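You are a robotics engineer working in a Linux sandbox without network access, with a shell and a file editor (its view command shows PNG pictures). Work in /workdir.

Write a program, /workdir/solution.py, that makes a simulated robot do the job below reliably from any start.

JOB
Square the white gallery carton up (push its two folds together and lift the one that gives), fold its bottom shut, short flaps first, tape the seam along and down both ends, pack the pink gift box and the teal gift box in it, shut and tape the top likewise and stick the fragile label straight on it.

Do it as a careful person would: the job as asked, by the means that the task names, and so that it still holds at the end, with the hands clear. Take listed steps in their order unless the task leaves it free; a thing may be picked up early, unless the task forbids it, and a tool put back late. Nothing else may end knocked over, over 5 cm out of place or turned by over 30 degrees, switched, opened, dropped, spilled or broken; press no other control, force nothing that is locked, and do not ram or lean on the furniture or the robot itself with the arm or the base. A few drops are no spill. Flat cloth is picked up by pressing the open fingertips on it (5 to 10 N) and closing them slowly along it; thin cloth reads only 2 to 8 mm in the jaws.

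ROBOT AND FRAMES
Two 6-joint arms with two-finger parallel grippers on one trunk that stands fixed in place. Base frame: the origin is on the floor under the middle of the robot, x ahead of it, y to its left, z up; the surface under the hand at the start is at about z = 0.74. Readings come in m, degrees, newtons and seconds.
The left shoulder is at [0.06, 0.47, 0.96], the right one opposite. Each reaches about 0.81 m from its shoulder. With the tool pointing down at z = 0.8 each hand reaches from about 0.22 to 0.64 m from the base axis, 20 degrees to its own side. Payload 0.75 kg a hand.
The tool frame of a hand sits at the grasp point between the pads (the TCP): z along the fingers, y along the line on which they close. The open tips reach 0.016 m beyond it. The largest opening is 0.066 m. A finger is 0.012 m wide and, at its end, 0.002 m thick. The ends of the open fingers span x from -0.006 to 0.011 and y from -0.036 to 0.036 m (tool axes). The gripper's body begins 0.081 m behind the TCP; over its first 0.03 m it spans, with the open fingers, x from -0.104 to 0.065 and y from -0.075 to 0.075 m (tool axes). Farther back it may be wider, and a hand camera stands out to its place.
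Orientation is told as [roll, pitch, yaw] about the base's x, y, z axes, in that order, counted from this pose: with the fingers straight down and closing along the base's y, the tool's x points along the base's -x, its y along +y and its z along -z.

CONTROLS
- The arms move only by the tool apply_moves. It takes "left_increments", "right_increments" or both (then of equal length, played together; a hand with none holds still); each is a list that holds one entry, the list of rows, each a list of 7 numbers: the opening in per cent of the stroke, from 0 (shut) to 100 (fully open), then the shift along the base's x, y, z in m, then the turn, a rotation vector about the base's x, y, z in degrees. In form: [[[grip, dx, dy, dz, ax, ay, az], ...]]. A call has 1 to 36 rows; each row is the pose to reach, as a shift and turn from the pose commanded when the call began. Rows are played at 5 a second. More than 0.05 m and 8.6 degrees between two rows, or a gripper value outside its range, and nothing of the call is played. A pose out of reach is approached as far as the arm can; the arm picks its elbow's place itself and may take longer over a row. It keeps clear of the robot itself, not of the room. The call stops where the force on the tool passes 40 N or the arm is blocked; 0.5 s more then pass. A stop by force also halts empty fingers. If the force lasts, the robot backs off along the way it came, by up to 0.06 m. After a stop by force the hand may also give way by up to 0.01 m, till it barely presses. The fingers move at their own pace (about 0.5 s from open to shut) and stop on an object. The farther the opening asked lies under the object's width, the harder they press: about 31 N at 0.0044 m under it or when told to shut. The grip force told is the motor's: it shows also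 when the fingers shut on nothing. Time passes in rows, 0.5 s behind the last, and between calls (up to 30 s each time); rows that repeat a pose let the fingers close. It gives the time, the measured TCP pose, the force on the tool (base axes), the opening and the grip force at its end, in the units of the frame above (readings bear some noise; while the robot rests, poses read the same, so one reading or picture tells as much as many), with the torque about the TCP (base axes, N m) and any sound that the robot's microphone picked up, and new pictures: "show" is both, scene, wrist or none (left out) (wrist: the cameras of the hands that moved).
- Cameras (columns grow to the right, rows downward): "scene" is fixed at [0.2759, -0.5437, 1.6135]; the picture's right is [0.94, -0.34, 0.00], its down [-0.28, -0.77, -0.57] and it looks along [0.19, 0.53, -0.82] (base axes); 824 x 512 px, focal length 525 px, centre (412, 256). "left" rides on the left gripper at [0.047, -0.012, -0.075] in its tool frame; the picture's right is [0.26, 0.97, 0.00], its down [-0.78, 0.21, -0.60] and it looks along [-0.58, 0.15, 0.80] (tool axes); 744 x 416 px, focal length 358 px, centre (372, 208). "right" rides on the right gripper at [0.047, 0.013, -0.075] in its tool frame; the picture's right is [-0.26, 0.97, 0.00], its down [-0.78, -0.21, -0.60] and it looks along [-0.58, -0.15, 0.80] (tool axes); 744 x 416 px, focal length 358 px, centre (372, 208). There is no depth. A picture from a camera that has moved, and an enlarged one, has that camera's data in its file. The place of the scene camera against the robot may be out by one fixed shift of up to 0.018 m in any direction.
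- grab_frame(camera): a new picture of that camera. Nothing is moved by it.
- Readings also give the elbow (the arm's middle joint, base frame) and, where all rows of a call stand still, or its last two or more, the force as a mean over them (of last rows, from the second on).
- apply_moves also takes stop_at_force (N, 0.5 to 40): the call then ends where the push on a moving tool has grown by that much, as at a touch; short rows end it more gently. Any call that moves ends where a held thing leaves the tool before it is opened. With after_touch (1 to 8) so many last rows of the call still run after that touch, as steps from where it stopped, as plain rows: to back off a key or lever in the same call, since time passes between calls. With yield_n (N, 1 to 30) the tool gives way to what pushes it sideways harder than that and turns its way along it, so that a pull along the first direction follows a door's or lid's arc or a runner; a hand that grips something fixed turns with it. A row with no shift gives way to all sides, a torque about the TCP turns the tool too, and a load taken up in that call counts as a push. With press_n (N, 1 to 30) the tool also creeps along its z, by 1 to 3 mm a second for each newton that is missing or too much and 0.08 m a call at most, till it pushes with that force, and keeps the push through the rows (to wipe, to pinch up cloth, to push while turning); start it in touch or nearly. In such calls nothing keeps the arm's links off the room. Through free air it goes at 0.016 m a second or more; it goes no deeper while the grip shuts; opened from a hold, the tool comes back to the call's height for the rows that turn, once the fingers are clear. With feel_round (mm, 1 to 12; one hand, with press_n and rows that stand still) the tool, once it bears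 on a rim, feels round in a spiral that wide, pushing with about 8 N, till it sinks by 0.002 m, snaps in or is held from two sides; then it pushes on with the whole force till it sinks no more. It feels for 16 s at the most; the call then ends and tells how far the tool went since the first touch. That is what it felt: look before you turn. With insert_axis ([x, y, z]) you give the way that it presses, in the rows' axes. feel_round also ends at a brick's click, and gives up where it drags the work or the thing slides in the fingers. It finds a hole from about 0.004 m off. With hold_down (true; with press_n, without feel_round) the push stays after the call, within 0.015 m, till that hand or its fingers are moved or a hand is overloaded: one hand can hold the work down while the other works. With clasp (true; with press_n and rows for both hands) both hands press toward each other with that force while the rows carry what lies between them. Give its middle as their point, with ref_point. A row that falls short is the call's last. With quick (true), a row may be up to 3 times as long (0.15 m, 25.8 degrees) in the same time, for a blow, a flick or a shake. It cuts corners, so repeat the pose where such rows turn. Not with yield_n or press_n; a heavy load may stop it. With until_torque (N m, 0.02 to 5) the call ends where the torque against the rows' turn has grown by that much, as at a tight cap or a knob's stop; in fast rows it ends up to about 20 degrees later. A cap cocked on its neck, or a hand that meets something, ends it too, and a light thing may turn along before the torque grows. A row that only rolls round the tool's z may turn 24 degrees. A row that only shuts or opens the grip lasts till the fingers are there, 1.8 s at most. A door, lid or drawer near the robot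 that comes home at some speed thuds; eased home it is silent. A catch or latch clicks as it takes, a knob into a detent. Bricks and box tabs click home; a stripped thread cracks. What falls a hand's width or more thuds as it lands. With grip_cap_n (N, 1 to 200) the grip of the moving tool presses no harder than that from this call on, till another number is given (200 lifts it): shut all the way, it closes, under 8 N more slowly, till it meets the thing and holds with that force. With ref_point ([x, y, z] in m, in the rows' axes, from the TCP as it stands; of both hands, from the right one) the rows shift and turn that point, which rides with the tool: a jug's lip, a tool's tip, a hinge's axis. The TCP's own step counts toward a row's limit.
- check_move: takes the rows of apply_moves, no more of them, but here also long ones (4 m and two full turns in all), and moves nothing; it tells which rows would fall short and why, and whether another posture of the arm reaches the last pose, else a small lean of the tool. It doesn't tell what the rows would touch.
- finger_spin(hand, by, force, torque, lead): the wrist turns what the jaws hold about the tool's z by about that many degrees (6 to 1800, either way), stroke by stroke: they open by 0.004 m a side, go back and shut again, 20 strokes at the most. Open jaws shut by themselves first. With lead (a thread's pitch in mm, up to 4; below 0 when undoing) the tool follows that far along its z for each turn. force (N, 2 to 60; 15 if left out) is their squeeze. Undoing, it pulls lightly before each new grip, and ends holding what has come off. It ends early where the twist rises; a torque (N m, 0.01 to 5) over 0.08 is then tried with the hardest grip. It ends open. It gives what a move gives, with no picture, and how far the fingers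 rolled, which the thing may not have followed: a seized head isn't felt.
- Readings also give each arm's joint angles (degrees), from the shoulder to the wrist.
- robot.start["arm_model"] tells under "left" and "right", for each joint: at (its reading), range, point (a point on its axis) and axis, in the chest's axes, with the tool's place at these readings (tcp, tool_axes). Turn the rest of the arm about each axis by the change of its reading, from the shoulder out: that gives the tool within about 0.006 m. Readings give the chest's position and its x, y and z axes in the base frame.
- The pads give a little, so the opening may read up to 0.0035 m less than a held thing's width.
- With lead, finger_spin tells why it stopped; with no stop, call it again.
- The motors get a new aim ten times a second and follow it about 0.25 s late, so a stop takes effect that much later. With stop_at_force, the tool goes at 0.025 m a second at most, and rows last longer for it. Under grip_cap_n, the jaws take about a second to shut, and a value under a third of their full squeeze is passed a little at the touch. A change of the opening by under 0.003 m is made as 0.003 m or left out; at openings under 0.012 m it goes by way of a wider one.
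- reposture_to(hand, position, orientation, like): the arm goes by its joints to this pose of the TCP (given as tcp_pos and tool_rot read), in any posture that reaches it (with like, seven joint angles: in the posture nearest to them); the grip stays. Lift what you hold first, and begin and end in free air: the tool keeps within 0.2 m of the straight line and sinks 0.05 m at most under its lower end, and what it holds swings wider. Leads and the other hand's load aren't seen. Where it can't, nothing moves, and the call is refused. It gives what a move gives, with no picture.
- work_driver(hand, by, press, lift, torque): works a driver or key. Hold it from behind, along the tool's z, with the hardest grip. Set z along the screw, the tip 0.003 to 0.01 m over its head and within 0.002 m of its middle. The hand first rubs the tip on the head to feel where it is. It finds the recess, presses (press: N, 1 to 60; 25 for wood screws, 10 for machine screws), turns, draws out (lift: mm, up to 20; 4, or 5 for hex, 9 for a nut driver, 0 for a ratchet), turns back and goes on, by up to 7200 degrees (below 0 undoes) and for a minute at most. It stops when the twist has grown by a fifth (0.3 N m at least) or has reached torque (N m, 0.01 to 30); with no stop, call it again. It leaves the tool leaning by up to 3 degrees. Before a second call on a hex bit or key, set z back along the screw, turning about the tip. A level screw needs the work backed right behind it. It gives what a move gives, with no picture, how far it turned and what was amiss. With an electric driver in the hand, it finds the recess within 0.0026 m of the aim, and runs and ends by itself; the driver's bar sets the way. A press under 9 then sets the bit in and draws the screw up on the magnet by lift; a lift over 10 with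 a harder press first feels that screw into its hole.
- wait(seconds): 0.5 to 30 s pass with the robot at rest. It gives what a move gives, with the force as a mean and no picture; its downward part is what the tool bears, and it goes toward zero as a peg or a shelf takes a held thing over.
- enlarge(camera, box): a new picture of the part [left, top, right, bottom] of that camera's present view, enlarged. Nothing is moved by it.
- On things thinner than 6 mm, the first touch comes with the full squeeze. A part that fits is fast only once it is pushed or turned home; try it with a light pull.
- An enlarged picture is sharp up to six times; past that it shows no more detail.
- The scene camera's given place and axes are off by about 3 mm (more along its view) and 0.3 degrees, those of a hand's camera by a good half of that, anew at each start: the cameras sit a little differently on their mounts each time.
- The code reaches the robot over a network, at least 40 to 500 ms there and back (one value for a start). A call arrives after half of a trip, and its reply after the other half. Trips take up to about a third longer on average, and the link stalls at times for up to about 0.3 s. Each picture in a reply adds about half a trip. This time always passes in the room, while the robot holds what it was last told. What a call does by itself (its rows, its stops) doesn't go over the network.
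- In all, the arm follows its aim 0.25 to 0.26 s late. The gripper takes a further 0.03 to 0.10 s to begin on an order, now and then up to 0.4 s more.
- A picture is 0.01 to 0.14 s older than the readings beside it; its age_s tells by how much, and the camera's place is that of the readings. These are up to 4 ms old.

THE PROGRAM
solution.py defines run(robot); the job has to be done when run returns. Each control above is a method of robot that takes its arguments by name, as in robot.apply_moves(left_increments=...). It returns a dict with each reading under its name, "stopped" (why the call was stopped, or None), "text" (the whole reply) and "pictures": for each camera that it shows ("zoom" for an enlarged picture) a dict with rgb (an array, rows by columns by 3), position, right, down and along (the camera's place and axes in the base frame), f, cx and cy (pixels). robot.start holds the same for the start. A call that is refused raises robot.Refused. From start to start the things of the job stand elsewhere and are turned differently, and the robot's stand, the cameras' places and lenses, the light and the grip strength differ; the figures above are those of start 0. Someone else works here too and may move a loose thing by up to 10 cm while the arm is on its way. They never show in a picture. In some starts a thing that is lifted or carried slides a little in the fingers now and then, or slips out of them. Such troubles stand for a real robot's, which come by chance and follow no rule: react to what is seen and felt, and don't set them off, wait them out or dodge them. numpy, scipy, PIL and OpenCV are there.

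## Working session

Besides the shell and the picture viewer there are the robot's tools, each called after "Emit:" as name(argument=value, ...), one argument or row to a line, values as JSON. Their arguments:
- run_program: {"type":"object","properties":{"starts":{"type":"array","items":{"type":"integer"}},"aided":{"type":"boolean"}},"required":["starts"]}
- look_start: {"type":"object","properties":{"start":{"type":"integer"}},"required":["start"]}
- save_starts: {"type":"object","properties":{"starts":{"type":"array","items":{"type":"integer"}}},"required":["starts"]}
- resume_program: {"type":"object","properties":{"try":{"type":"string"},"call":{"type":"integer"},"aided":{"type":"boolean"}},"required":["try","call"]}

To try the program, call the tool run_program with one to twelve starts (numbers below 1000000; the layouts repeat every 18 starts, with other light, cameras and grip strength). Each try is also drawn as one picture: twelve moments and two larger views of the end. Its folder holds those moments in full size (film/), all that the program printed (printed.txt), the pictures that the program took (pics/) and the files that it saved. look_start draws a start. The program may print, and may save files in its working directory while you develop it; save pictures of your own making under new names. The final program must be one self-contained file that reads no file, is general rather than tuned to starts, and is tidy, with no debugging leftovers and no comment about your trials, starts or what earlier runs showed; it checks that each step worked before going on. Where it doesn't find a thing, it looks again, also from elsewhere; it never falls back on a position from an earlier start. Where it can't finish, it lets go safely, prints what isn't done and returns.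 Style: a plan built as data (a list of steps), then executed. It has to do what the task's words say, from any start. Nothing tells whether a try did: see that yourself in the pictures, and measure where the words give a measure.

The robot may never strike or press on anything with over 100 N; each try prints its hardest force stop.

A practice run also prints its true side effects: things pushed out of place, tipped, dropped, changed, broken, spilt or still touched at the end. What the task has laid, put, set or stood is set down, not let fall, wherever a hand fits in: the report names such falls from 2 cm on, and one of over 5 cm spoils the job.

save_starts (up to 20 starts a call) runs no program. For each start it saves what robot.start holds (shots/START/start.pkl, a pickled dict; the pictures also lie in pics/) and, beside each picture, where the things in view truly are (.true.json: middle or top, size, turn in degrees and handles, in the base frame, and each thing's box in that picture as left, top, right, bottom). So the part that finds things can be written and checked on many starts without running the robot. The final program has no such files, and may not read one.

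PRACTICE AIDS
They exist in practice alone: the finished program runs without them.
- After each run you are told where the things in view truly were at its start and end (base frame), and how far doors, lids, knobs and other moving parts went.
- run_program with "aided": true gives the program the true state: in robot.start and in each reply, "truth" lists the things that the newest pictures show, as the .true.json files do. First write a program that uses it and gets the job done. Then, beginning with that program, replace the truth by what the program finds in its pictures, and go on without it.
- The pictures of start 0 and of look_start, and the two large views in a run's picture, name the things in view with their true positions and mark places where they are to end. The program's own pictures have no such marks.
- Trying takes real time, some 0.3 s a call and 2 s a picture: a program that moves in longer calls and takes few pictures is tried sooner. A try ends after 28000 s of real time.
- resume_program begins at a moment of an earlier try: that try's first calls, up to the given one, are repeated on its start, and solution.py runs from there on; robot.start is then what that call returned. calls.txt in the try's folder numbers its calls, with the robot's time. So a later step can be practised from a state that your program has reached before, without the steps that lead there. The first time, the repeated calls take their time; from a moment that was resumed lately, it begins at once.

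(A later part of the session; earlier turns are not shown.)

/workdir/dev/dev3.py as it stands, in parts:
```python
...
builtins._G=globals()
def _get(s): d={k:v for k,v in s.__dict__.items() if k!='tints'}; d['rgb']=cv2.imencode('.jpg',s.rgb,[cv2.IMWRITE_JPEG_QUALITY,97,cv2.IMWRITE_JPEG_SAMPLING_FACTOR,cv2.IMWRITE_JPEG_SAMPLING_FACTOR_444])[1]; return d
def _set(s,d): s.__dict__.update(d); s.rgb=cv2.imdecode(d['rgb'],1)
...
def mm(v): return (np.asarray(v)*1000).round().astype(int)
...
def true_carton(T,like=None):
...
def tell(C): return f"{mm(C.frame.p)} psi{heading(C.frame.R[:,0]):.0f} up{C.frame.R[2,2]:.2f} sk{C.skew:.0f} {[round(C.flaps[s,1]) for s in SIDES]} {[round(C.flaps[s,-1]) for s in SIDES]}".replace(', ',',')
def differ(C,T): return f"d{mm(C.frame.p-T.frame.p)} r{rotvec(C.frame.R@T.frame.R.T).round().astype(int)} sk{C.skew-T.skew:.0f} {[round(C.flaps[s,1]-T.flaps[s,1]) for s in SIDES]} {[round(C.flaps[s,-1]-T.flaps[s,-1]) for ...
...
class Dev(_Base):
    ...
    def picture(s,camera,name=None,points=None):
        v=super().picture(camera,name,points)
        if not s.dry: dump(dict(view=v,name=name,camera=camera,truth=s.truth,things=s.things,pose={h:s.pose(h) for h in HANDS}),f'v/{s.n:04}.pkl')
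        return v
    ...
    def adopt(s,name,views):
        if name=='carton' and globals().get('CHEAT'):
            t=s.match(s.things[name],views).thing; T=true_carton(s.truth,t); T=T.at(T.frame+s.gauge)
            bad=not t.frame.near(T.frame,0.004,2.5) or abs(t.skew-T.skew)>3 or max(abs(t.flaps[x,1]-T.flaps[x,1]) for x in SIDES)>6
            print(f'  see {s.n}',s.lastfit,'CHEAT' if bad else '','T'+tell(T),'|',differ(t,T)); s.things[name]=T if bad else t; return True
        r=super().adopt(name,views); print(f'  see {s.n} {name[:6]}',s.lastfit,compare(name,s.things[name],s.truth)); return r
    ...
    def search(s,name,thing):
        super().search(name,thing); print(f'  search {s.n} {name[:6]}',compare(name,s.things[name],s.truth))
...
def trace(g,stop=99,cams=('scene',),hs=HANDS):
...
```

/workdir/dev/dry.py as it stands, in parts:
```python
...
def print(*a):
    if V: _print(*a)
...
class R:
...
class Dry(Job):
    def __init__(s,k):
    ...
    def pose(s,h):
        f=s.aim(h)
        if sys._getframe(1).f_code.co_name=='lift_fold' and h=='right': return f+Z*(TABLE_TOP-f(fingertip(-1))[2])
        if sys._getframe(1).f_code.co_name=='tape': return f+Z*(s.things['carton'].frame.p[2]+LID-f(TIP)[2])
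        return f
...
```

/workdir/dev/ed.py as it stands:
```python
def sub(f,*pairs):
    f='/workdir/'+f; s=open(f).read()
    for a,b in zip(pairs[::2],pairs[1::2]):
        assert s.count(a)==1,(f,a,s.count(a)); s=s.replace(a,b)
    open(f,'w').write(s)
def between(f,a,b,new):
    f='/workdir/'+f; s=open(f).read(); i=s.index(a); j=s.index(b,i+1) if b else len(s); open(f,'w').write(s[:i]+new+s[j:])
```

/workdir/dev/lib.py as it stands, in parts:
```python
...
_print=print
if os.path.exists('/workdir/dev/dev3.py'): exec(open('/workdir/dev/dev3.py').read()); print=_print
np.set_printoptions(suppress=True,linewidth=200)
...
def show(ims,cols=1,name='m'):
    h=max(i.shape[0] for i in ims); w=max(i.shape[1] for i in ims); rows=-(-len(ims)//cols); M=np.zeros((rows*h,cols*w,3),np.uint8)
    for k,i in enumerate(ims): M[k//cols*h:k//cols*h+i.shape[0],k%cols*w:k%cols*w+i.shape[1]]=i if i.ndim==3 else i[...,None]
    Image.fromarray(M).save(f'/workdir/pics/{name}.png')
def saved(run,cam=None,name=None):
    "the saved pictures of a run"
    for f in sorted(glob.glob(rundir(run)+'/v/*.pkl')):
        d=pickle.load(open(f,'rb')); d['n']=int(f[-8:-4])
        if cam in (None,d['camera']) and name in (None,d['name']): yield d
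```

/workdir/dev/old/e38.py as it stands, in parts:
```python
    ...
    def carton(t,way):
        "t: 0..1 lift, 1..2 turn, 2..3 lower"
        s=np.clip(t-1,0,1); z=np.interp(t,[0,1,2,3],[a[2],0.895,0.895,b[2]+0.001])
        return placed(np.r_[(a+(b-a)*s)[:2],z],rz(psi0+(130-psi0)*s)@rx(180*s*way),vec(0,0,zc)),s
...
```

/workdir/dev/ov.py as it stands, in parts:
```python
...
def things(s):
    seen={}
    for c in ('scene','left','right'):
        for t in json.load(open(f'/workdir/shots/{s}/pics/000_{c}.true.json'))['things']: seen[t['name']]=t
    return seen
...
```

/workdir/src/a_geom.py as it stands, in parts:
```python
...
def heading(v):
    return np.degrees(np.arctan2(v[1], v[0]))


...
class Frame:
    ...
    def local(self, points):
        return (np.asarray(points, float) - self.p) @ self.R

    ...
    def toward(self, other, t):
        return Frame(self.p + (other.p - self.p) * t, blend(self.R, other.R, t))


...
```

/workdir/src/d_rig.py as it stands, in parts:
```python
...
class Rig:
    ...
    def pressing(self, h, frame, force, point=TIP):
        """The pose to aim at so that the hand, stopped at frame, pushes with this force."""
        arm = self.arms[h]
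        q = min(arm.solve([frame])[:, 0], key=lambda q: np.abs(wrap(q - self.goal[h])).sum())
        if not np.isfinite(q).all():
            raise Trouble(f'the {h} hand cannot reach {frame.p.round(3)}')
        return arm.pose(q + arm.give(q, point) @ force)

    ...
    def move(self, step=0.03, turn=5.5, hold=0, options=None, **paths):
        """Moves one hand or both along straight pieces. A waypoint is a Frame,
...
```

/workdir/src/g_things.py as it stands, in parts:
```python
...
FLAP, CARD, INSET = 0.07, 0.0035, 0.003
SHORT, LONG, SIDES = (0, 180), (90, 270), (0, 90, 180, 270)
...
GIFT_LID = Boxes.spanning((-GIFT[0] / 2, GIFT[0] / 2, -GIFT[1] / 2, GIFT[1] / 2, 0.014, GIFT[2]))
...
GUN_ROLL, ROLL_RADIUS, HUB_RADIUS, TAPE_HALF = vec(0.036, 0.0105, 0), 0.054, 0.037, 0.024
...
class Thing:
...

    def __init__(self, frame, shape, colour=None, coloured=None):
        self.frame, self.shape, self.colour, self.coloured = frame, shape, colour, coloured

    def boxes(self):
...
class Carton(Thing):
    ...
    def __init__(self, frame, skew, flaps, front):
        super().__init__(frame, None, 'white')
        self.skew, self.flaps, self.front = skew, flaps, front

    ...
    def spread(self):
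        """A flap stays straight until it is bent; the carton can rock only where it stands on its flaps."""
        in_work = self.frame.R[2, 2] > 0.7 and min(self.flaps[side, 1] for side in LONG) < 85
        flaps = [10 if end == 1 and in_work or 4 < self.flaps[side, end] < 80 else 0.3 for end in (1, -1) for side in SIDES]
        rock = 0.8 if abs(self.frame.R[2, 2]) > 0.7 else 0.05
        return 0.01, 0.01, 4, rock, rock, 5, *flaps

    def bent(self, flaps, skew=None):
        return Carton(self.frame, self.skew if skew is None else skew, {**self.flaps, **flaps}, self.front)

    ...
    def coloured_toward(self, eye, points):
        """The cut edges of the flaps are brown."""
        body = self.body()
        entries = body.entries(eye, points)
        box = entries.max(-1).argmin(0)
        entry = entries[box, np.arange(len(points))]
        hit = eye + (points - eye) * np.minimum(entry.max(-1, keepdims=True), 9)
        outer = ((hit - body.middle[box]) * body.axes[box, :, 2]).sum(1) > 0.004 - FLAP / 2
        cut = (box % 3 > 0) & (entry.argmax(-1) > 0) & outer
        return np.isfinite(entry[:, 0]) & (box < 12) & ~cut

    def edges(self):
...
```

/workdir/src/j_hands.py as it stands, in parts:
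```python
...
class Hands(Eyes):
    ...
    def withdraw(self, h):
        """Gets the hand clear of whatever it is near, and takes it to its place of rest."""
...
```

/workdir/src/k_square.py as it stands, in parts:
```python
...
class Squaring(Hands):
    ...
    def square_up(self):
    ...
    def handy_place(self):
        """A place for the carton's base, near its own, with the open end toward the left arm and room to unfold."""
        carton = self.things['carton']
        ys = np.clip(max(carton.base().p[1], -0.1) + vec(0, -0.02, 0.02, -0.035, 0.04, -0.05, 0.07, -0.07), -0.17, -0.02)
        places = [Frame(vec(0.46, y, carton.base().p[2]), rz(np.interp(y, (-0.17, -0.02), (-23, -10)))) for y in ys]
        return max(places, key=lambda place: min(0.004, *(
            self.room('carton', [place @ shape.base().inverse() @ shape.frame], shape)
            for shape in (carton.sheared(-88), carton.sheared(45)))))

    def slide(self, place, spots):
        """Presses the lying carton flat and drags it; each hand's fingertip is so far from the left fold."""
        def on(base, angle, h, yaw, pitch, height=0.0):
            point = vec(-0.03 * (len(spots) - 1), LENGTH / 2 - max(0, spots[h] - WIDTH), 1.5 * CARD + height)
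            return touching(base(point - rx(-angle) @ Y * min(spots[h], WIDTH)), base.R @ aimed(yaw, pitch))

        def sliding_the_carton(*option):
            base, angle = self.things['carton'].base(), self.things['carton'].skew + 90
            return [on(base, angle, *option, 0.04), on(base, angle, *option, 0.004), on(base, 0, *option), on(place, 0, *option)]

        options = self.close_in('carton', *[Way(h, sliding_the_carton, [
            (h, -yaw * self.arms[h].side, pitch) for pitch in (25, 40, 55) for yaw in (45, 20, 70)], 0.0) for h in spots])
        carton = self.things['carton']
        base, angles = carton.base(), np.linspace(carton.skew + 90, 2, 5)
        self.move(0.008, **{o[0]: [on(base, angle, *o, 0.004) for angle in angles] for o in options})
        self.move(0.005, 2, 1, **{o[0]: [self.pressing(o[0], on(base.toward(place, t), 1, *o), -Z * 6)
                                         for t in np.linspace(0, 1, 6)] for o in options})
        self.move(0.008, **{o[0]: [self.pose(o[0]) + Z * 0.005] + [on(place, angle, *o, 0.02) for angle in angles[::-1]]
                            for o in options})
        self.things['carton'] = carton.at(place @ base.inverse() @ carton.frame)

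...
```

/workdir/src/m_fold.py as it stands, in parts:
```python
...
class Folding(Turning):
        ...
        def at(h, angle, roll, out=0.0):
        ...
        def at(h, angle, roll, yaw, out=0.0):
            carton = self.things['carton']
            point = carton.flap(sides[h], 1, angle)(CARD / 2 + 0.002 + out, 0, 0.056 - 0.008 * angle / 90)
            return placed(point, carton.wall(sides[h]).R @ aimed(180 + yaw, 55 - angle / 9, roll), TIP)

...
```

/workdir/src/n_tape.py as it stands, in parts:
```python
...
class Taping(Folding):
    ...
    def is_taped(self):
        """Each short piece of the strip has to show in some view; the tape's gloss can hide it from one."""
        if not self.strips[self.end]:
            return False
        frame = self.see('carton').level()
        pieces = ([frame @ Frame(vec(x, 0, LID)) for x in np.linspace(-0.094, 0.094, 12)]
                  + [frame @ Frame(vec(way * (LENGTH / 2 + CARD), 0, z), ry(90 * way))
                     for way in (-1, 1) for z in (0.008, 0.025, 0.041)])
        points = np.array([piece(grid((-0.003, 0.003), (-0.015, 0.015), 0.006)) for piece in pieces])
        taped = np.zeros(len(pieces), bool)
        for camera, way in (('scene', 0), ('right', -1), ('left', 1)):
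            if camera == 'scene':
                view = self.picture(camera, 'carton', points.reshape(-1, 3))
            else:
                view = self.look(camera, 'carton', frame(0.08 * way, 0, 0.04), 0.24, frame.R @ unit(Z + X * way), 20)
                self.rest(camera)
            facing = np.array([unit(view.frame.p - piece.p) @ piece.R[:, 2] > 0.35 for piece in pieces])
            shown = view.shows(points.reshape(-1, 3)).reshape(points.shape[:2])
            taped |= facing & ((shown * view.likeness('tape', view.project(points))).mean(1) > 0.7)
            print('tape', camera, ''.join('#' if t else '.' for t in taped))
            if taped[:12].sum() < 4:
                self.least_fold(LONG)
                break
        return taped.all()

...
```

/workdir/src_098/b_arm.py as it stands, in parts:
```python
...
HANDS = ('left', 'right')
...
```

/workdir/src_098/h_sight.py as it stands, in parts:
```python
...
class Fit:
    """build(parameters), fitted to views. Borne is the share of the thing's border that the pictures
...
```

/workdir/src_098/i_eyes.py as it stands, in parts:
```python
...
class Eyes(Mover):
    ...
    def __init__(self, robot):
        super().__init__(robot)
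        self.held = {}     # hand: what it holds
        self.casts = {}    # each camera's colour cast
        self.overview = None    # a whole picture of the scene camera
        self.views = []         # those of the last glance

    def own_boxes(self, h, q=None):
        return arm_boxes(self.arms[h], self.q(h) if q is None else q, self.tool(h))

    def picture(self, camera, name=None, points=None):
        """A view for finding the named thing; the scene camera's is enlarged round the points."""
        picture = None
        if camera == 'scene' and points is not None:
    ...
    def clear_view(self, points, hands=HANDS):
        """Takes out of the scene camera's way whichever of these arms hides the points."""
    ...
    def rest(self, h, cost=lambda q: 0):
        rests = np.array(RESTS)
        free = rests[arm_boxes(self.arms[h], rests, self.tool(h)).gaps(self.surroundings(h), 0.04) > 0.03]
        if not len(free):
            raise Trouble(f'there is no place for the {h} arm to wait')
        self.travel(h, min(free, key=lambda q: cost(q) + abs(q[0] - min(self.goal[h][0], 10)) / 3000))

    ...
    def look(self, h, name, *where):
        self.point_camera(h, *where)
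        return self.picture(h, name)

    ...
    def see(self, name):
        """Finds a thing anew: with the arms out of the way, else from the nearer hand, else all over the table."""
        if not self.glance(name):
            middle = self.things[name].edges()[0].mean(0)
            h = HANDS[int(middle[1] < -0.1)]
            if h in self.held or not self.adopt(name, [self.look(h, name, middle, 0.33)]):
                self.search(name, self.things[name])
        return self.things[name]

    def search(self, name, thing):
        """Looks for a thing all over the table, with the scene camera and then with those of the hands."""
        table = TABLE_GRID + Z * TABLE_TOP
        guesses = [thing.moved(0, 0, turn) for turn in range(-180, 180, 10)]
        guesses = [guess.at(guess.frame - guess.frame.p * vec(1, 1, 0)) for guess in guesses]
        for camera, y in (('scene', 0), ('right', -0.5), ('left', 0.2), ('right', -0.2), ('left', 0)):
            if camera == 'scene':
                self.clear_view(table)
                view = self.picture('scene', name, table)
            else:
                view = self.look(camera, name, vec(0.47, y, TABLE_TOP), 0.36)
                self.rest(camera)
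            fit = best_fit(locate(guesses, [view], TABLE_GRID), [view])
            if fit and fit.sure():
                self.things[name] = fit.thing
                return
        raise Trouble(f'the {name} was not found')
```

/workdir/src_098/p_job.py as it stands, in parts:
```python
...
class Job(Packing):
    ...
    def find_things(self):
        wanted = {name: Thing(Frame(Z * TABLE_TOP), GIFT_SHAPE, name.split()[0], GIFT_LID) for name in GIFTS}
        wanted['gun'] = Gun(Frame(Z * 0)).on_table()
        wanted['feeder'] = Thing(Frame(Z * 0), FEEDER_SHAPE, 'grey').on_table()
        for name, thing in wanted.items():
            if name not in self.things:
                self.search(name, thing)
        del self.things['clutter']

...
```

View /workdir/pics/m.png

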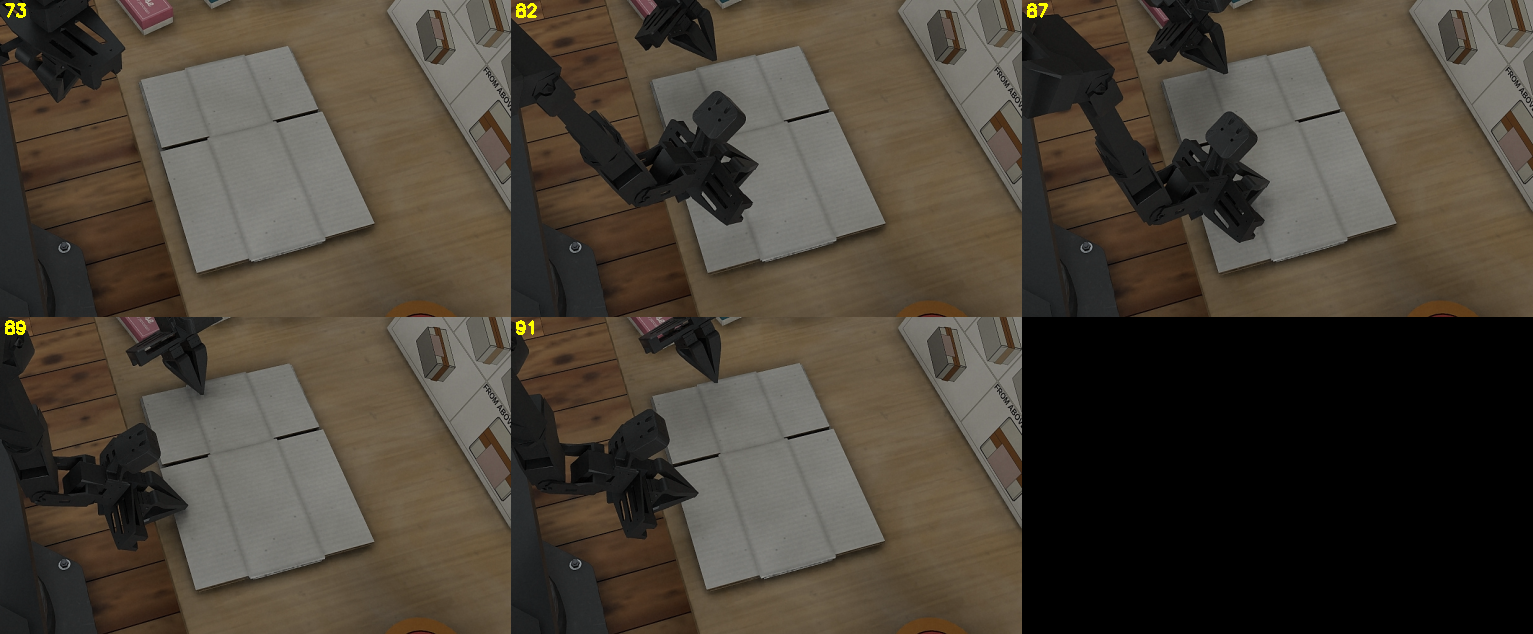

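```bash
cd /workdir; python3 - <<'E'
exec(open('dev/ed.py').read())
between('src/k_square.py',"        carton = self.things['carton']\n        base, angles =","        self.things['carton'] = carton.at(place @",
'''        carton = self.things['carton']
        base, angles = carton.base(), np.linspace(carton.skew + 90, 0, 5)
        self.move(0.008, **{o[0]: [on(base, angle, *o, 0.004) for angle in angles] for o in options})
        self.move(0.004, hold=1, **{o[0]: self.pressing(o[0], on(base, 0, *o), -Z * 8) for o in options})
        drags = {}
        for o in options:
            height = np.clip(self.pose(o[0]).p[2] - on(base, 0, *o).p[2], -0.005, 0.003)
            frames = [on(base.toward(place, t), 0, *o, height) for t in np.linspace(0, 1, 6)]
            way = frames[-1].p - frames[0].p
            force = 3 * way / (np.linalg.norm(way) + 0.01) - Z * 9
            drags[o[0]] = [self.pressing(o[0], frame, force) for frame in frames]
        self.move(0.005, 2, 1, **drags)
        self.move(0.008, **{o[0]: [self.pose(o[0]) + Z * 0.005] + [on(place, angle, *o, 0.02) for angle in angles[::-1]]
                            for o in options})
''')
sub('src/k_square.py',"1.5 * CARD + height","CARD + height")
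E
cat > dev/x1.py <<'E'
def experiment(g):
    g.see('carton'); trace(g,12); g.square_up(); del g.move
    for h in HANDS: g.withdraw(h)
    g.see('carton'); print(mm(g.handy_place().p), heading(g.handy_place().R[:,0]), mm(g.things['carton'].base().p))
E
dev/mk dev/x1.py
```

```text
built
```

Emit:
resume_program(
  try="099_start1",
  call=69,
  aided=true,
)

```text
start 1: the program ran to its end; ended at 205 s after 30 calls; force stops 0; side effects: none; picture: runs/101_start1/film.png
truly, at the start (base frame, m): pink gift box middle [0.409, 0.09, 0.757], turned -75.0 degrees; white gallery carton inside top [0.475, -0.17, 0.813], turned -90.0 degrees; teal gift box middle [0.528, 0.114, 0.757], turned -74.0 degrees; fragile label middle [0.648, 0.107, 0.815], turned -89.0 degrees; white gallery carton front bottom flap middle [0.434, -0.17, 0.742], turned to 0.0 degrees (shut 90.0, open 0.0); white gallery carton left bottom flap middle [0.438, -0.14, 0.748], turned to 0.0 degrees (shut 90.0, open 0.0); white gallery carton back bottom flap middle [0.434, -0.31, 0.751], turned to 0.0 degrees (shut 90.0, open 0.0); white gallery carton right bottom flap middle [0.438, -0.34, 0.744], turned to -0.0 degrees (shut 90.0, open 0.0); white gallery carton left wall middle [0.52, -0.14, 0.748], turned to 2.0 degrees (shut 90.0, open 0.0); white gallery carton back wall middle [0.52, -0.31, 0.751], turned to 178.0 degrees (shut 90.0, open 0.0); white gallery carton right wall middle [0.52, -0.34, 0.744], turned to 2.0 degrees (shut 90.0, open 0.0); white gallery carton left top flap middle [0.602, -0.14, 0.748], turned to 0.0 degrees (shut 90.0, open 0.0); white gallery carton front top flap middle [0.606, -0.17, 0.742], turned to 0.0 degrees (shut 90.0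, open 0.0); white gallery carton back top flap middle [0.606, -0.31, 0.751], turned to 0.0 degrees (shut 90.0, open 0.0); white gallery carton right top flap middle [0.602, -0.34, 0.744], turned to -0.0 degrees (shut 90.0, open 0.0)
truly, at the end (base frame, m): white gallery carton middle [0.475, -0.171, 0.742], turned -107.0 degrees; pink gift box middle [0.409, 0.09, 0.757], turned -75.0 degrees; white gallery carton inside top [0.433, -0.158, 0.813], turned -107.0 degrees; teal gift box middle [0.528, 0.114, 0.757], turned -74.0 degrees; fragile label middle [0.648, 0.107, 0.815], turned -89.0 degrees; white gallery carton right bottom flap middle [0.347, -0.31, 0.744], turned to -0.1 degrees (shut 90.0, open 0.0); white gallery carton back bottom flap middle [0.352, -0.28, 0.75], turned to 0.5 degrees (shut 90.0, open 0.0); white gallery carton right wall middle [0.426, -0.334, 0.744], turned to 2.0 degrees (shut 90.0, open 0.0); white gallery carton back wall middle [0.435, -0.305, 0.751], turned to 178.0 degrees (shut 90.0, open 0.0); white gallery carton right top flap middle [0.505, -0.358, 0.744], turned to -0.0 degrees (shut 90.0, open 0.0); white gallery carton front bottom flap middle [0.393, -0.146, 0.742], turned to 0.0 degrees (shut 90.0, open 0.0)
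truly, parts that move: white gallery carton front bottom flap turns from 90 (shut) to 0 (open) degrees: 0 at the start, 0 to 0 on the way, 0 at the end; white gallery carton left bottom flap turns from 90 (shut) to 0 (open) degrees: 0 at the start, 0 to 0 on the way, 0 at the end; white gallery carton back bottom flap turns from 90 (shut) to 0 (open) degrees: 0 at the start, 0 to 0.5 on the way, 0.5 at the end; white gallery carton right bottom flap turns from 90 (shut) to 0 (open) degrees: -0 at the start, -0.1 to -0 on the way, -0.1 at the end; white gallery carton left wall turns from 90 (shut) to 0 (open) degrees: 2 at the start, 2 to 2 on the way, 2 at the end; white gallery carton back wall turns from 90 (shut) to 0 (open) degrees: 178 at the start, 178 to 178 on the way, 178 at the end; white gallery carton right wall turns from 90 (shut) to 0 (open) degrees: 2 at the start, 2 to 2 on the way, 2 at the end; white gallery carton left top flap turns from 90 (shut) to 0 (open) degrees: 0 at the start, 0 to 0 on the way, 0 at the end
```

```bash
cd /workdir; dev/log - 40 200 | tail -16
```

```text
  [82] t=176 r p[ 0.4528 -0.3115  0.8131] e[ 3 -1  1] F[10.1  0.2 -7.1] w0.0 g24.1
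 trace 87 slide:1521 [ 488 -238  746] psi89 up0.00 sk-88 [0,0,0,0] [0,0,0,0]
  [87] t=181 l p[ 0.4531 -0.1004  0.779 ] e[ 1 -3  7] F[ 1.6 -1.2  3.3] w0.0 g24.3
  [87] t=181 r p[ 0.4528 -0.3109  0.7746] e[3 0 3] F[-8.  -1.8  5.1] w0.0 g24.3
 trace 89 slide:1522 [ 488 -238  746] psi89 up0.00 sk-88 [0,0,0,0] [0,0,0,0]
  [89] t=184 l p[ 0.4501 -0.0952  0.766 ] e[ 4 -8 24] F[-5.2  9.8 11. ] w0.0 g24.7
  [89] t=184 r p[ 0.4503 -0.3115  0.7695] e[ 6  1 11] F[ 1.6 -0.3 13.2] w0.0 g23.9
 trace 91 slide:1530 [ 455 -238  746] psi73 up-0.00 sk-88 [0,0,0,0] [0,0,0,0]
  [91] t=190 l p[ 0.4593 -0.09    0.7661] e[  2 -13  29] F[-12.9   9.8  14.3] w0.0 g24.6
  [91] t=190 r p[ 0.3716 -0.2902  0.7696] e[ 8  1 11] F[10.2  0.  -1.3] w0.0 g24.2
 trace 93 slide:1531 [ 455 -238  746] psi73 up-0.00 sk-88 [0,0,0,0] [0,0,0,0]
  [93] t=193 l p[ 0.4617 -0.0869  0.7862] e[ 1  3 -2] F[-0.8  0.2 -4.5] w0.0 g24.1
  [93] t=193 r p[ 0.3764 -0.2865  0.7938] e[2 2 3] F[ 4.   1.1 -9. ] w0.0 g24.5
  see 99 carton 1v b1.00 s0.10 T[ 455 -238  746] psi73 up0.00 sk-88 [0,0,0,0] [0,0,0,0] | d[-3  0  0] r[0 0 0] sk-0 [0,0,0,-1] [0,-1,0,0]
[ 460 -170  744] -23.0 [ 472 -171  744]
end call 99 real 53 cpu 3
```

```bash
cd /workdir; dev/log 099_start3 400 200 | sed -n '/== 6 .*@283/,$p' | cut -c1-200 | head -14; python3 - <<'E'
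exec(open('/workdir/dev/lib.py').read())
ims=[]
for d in saved('099_start3','scene','carton'):
    if 283<=d['n']<=290:
        v=d['view']; C=d['things']['carton']; f=Fit(C.varied,C.spread,[v]); T=true_carton(d['truth'],C)
        print(d['n'],round(f.borne,2),tell(T),differ(f.thing,T))
        o=f.outlines[0]; im=cv2.resize(v.rgb,None,fx=1.6,fy=1.6,interpolation=cv2.INTER_CUBIC)
        for u,s,b in zip((o.pixels+.5)*1.6-.5,o.side,o.borne): cv2.circle(im,tuple(int(x) for x in u),2,((0,255,0) if b else (255,0,0)) if s else (0,0,255),-1)
        ims.append(im); break
show(ims)
E
```

```text
== 6 tape the bottom @283 t655.8
   unsure 285 1v b0.68 s0.10
  see 285 carton 1v b0.68 s0.10 no truth [ 425 -152  861] psi132 up1.00 sk-1 [97,90,94,90] [1,3,1,0]
   unsure 288 1v b0.50 s0.17
  see 288 carton 1v b0.50 s0.17 T[ 427 -146  861] psi133 up1.00 sk-1 [95,90,98,91] [0,1,0,0] | d[-2 -6  0] r[ 0  0 -1] sk1 [3,0,-4,-1] [1,2,1,-1]
  search 302 carton T[ 428 -146  861] psi-47 up1.00 sk-1 [98,91,95,90] [0,0,0,1] | d[-5 -2  1] r[1 0 0] sk3 [-1,-1,-1,0] [1,2,1,-1]
tape scene ..................
   unsure 305 1v b0.69 s0.09
  see 305 carton 1v b0.69 s0.09 T[ 428 -146  861] psi-47 up1.00 sk-1 [98,91,95,90] [0,0,0,1] | d[-5 -2  1] r[0 0 0] sk3 [-1,-1,-1,0] [1,2,1,-1]
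   unsure 306 1v b0.69 s0.08
  see 306 carton 1v b0.69 s0.08 T[ 428 -146  861] psi-47 up1.00 sk-1 [98,91,95,90] [0,0,0,1] | d[-5 -2  1] r[0 0 0] sk3 [-1,-1,-1,0] [1,2,1,-1]
   unsure 309 1v b0.38 s0.16
  see 309 carton 1v b0.38 s0.16 T[ 427 -146  861] psi-47 up1.00 sk-1 [98,91,95,90] [0,0,0,1] | d[-5 -2  1] r[0 0 0] sk3 [-1,-1,-1,0] [1,2,1,-1]
  search 327 carton T[ 428 -146  861] psi-47 up1.00 sk-1 [98,91,95,90] [0,0,0,1] | d[ 0 -2  1] r[ 0 -1  0] sk3 [-1,-1,-1,0] [1,2,1,-1]Traceback (most recent call last):
  File "<stdin>", line 5, in <module>
  File "<string>", line 32, in true_carton
  File "scipy/spatial/transform/_rotation.pyx", line 3560, in scipy.spatial.transform._rotation.Rotation.align_vectors
ValueError: Cannot align zero length primary vectors
```

View /workdir/pics/m.png

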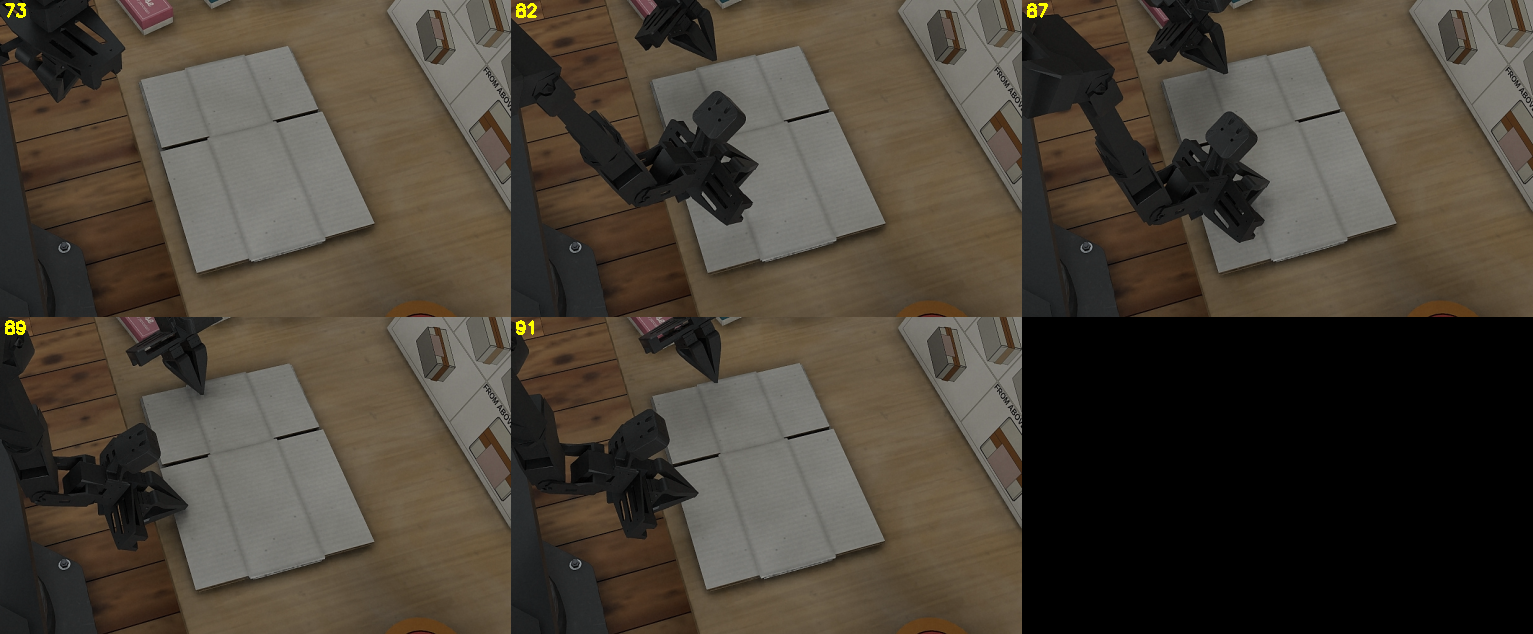

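```bash
cd /workdir; cat >> dev/lib.py <<'E'
def judged(v,f,k=1.0):
    "a fit's outline: green borne, red not, blue inner edges"
    im=cv2.resize(v.rgb,None,fx=k,fy=k,interpolation=cv2.INTER_AREA if k<1 else cv2.INTER_CUBIC)
    for o in f.outlines:
        if o.view is v:
            for u,s,b in zip((o.pixels+.5)*k-.5,o.side,o.borne): cv2.circle(im,tuple(int(x) for x in u),2 if s else 1,((0,255,0) if b else (255,0,0)) if s else (0,0,255),-1)
    return im
E
python3 - <<'E'
exec(open('/workdir/dev/lib.py').read())
ims=[]
for d in saved('099_start3',None,'carton'):
    if 283<=d['n']<=290:
        v=d['view']; C=d['things']['carton']; f=Fit(C.varied,C.spread,[v]); print(d['n'],round(f.borne,2),v.cast.round(2))
        ims.append(judged(v,f))
show(ims,2)
E
```

```text
285 0.68 [0.   0.08 0.01]
288 0.5 [0.   0.07 0.02]
290 0.68 [0.   0.08 0.01]
```

View /workdir/pics/m.png

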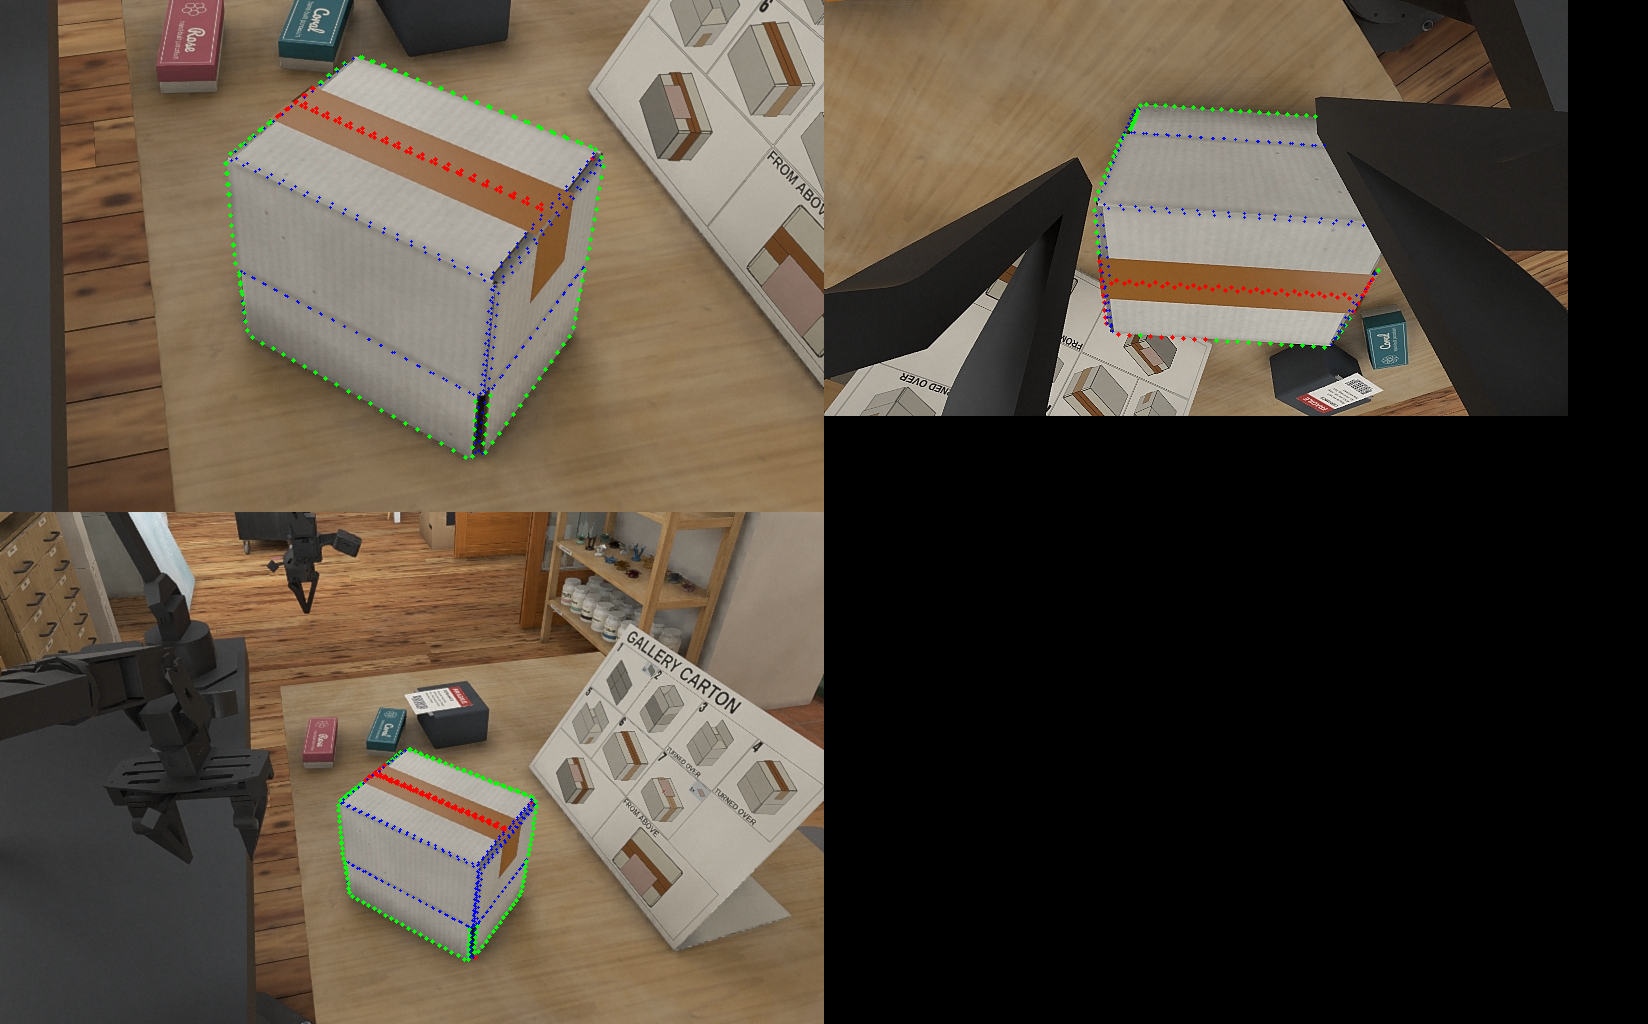

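```bash
cd /workdir; python3 - <<'E'
exec(open('dev/ed.py').read())
sub('src/g_things.py',
'''        """The cut edges of the flaps are brown."""''','''        """The cut edges of the flaps are brown, and so is the tape on a shut end."""''',
"        return np.isfinite(entry[:, 0]) & (box < 12) & ~cut\n",
"""        _, y, z = self.frame.local(hit).T
        taped = (np.abs(y) < TAPE_HALF) & np.where(z > 0, self.is_shut(1), self.is_shut(-1))
        return np.isfinite(entry[:, 0]) & (box < 12) & ~cut & ~taped
""",
"        in_work = self.frame.R[2, 2] > 0.7 and min(self.flaps[side, 1] for side in LONG) < 85\n",
"        in_work = self.frame.R[2, 2] > 0.7 and not self.is_shut(1)\n",
"    def bent(self, flaps, skew=None):\n",
"    def is_shut(self, end):\n        return min(self.flaps[side, end] for side in LONG) >= 85\n\n    def bent(self, flaps, skew=None):\n",
"    def __init__(self, frame, shape, colour=None, coloured=None):\n        self.frame, self.shape, self.colour, self.coloured = frame, shape, colour, coloured\n",
"    def __init__(self, frame, shape, colour=None, coloured=None, period=360):\n        self.frame, self.shape, self.colour, self.coloured = frame, shape, colour, coloured\n        self.period = period    # turned by so much, it looks the same\n",
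"super().__init__(frame, None, 'white')","super().__init__(frame, None, 'white', period=180)")
sub('src/p_job.py',"name.split()[0], GIFT_LID)","name.split()[0], GIFT_LID, 180)")
sub('src/i_eyes.py',"for turn in range(-180, 180, 10)]","for turn in range(-thing.period // 2, thing.period // 2, 10)]",
"""            if h in self.held or not self.adopt(name, [self.look(h, name, middle, 0.33)]):
                self.search(name, self.things[name])
""","""            views = []
            if h not in self.held:
                with contextlib.suppress(NoPosture):
                    views.append(self.look(h, name, middle, 0.33))
                    self.rest(h)
            if not views or not self.adopt(name, views):
                self.search(name, self.things[name])
""")
sub('src/n_tape.py',"""            if camera == 'scene':
                view = self.picture(camera, 'carton', points""","""            if camera == 'scene':
                self.clear_view(points.reshape(-1, 3))
                view = self.picture(camera, 'carton', points""")
sub('dev/dev3.py',"def _get(s)","Thing.period=360\ndef _get(s)")
E
python3 - <<'E'
exec(open('/workdir/dev/lib.py').read())
for d in saved('099_start3',None,'carton'):
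    if 283<=d['n']<=310:
        v=d['view']; C=d['things']['carton']; f=Fit(C.varied,C.spread,[v]); print(d['n'],d['camera'],round(f.borne,2))
E
python3 dev/dry.py 0 1 13 2>&1 | tail -5; dev/mk dev/plan.py PATIENCE=2
```

```text
285 scene 0.98
288 right 0.85
290 scene 0.97
293 right 0.0
297 left 0.0
301 right 0.94
303 scene 1.0
305 scene 0.98
306 scene 0.98
309 right 0.69
1 ok [(0.29, 'dabbing_the_label'), (0.32, 'laying_the_label')] ['slide:58 l-pink gift box -9', 'slide:59 l-pink gift box -2']
0 ok [(0.3, 'dabbing_the_label'), (0.3, 'relaying_a_box')] ['push_wall:125 l-trunk 3']
13 ok [(0.22, 'relaying_a_box'), (0.29, 'dabbing_the_label'), (0.31, 'taking_the_label'), (0.32, 'laying_the_label')] ['make_way:191 l-other 2', 'slide:58 l-teal gift box -10', 'slide:59 l-teal gift box -9']
built
```

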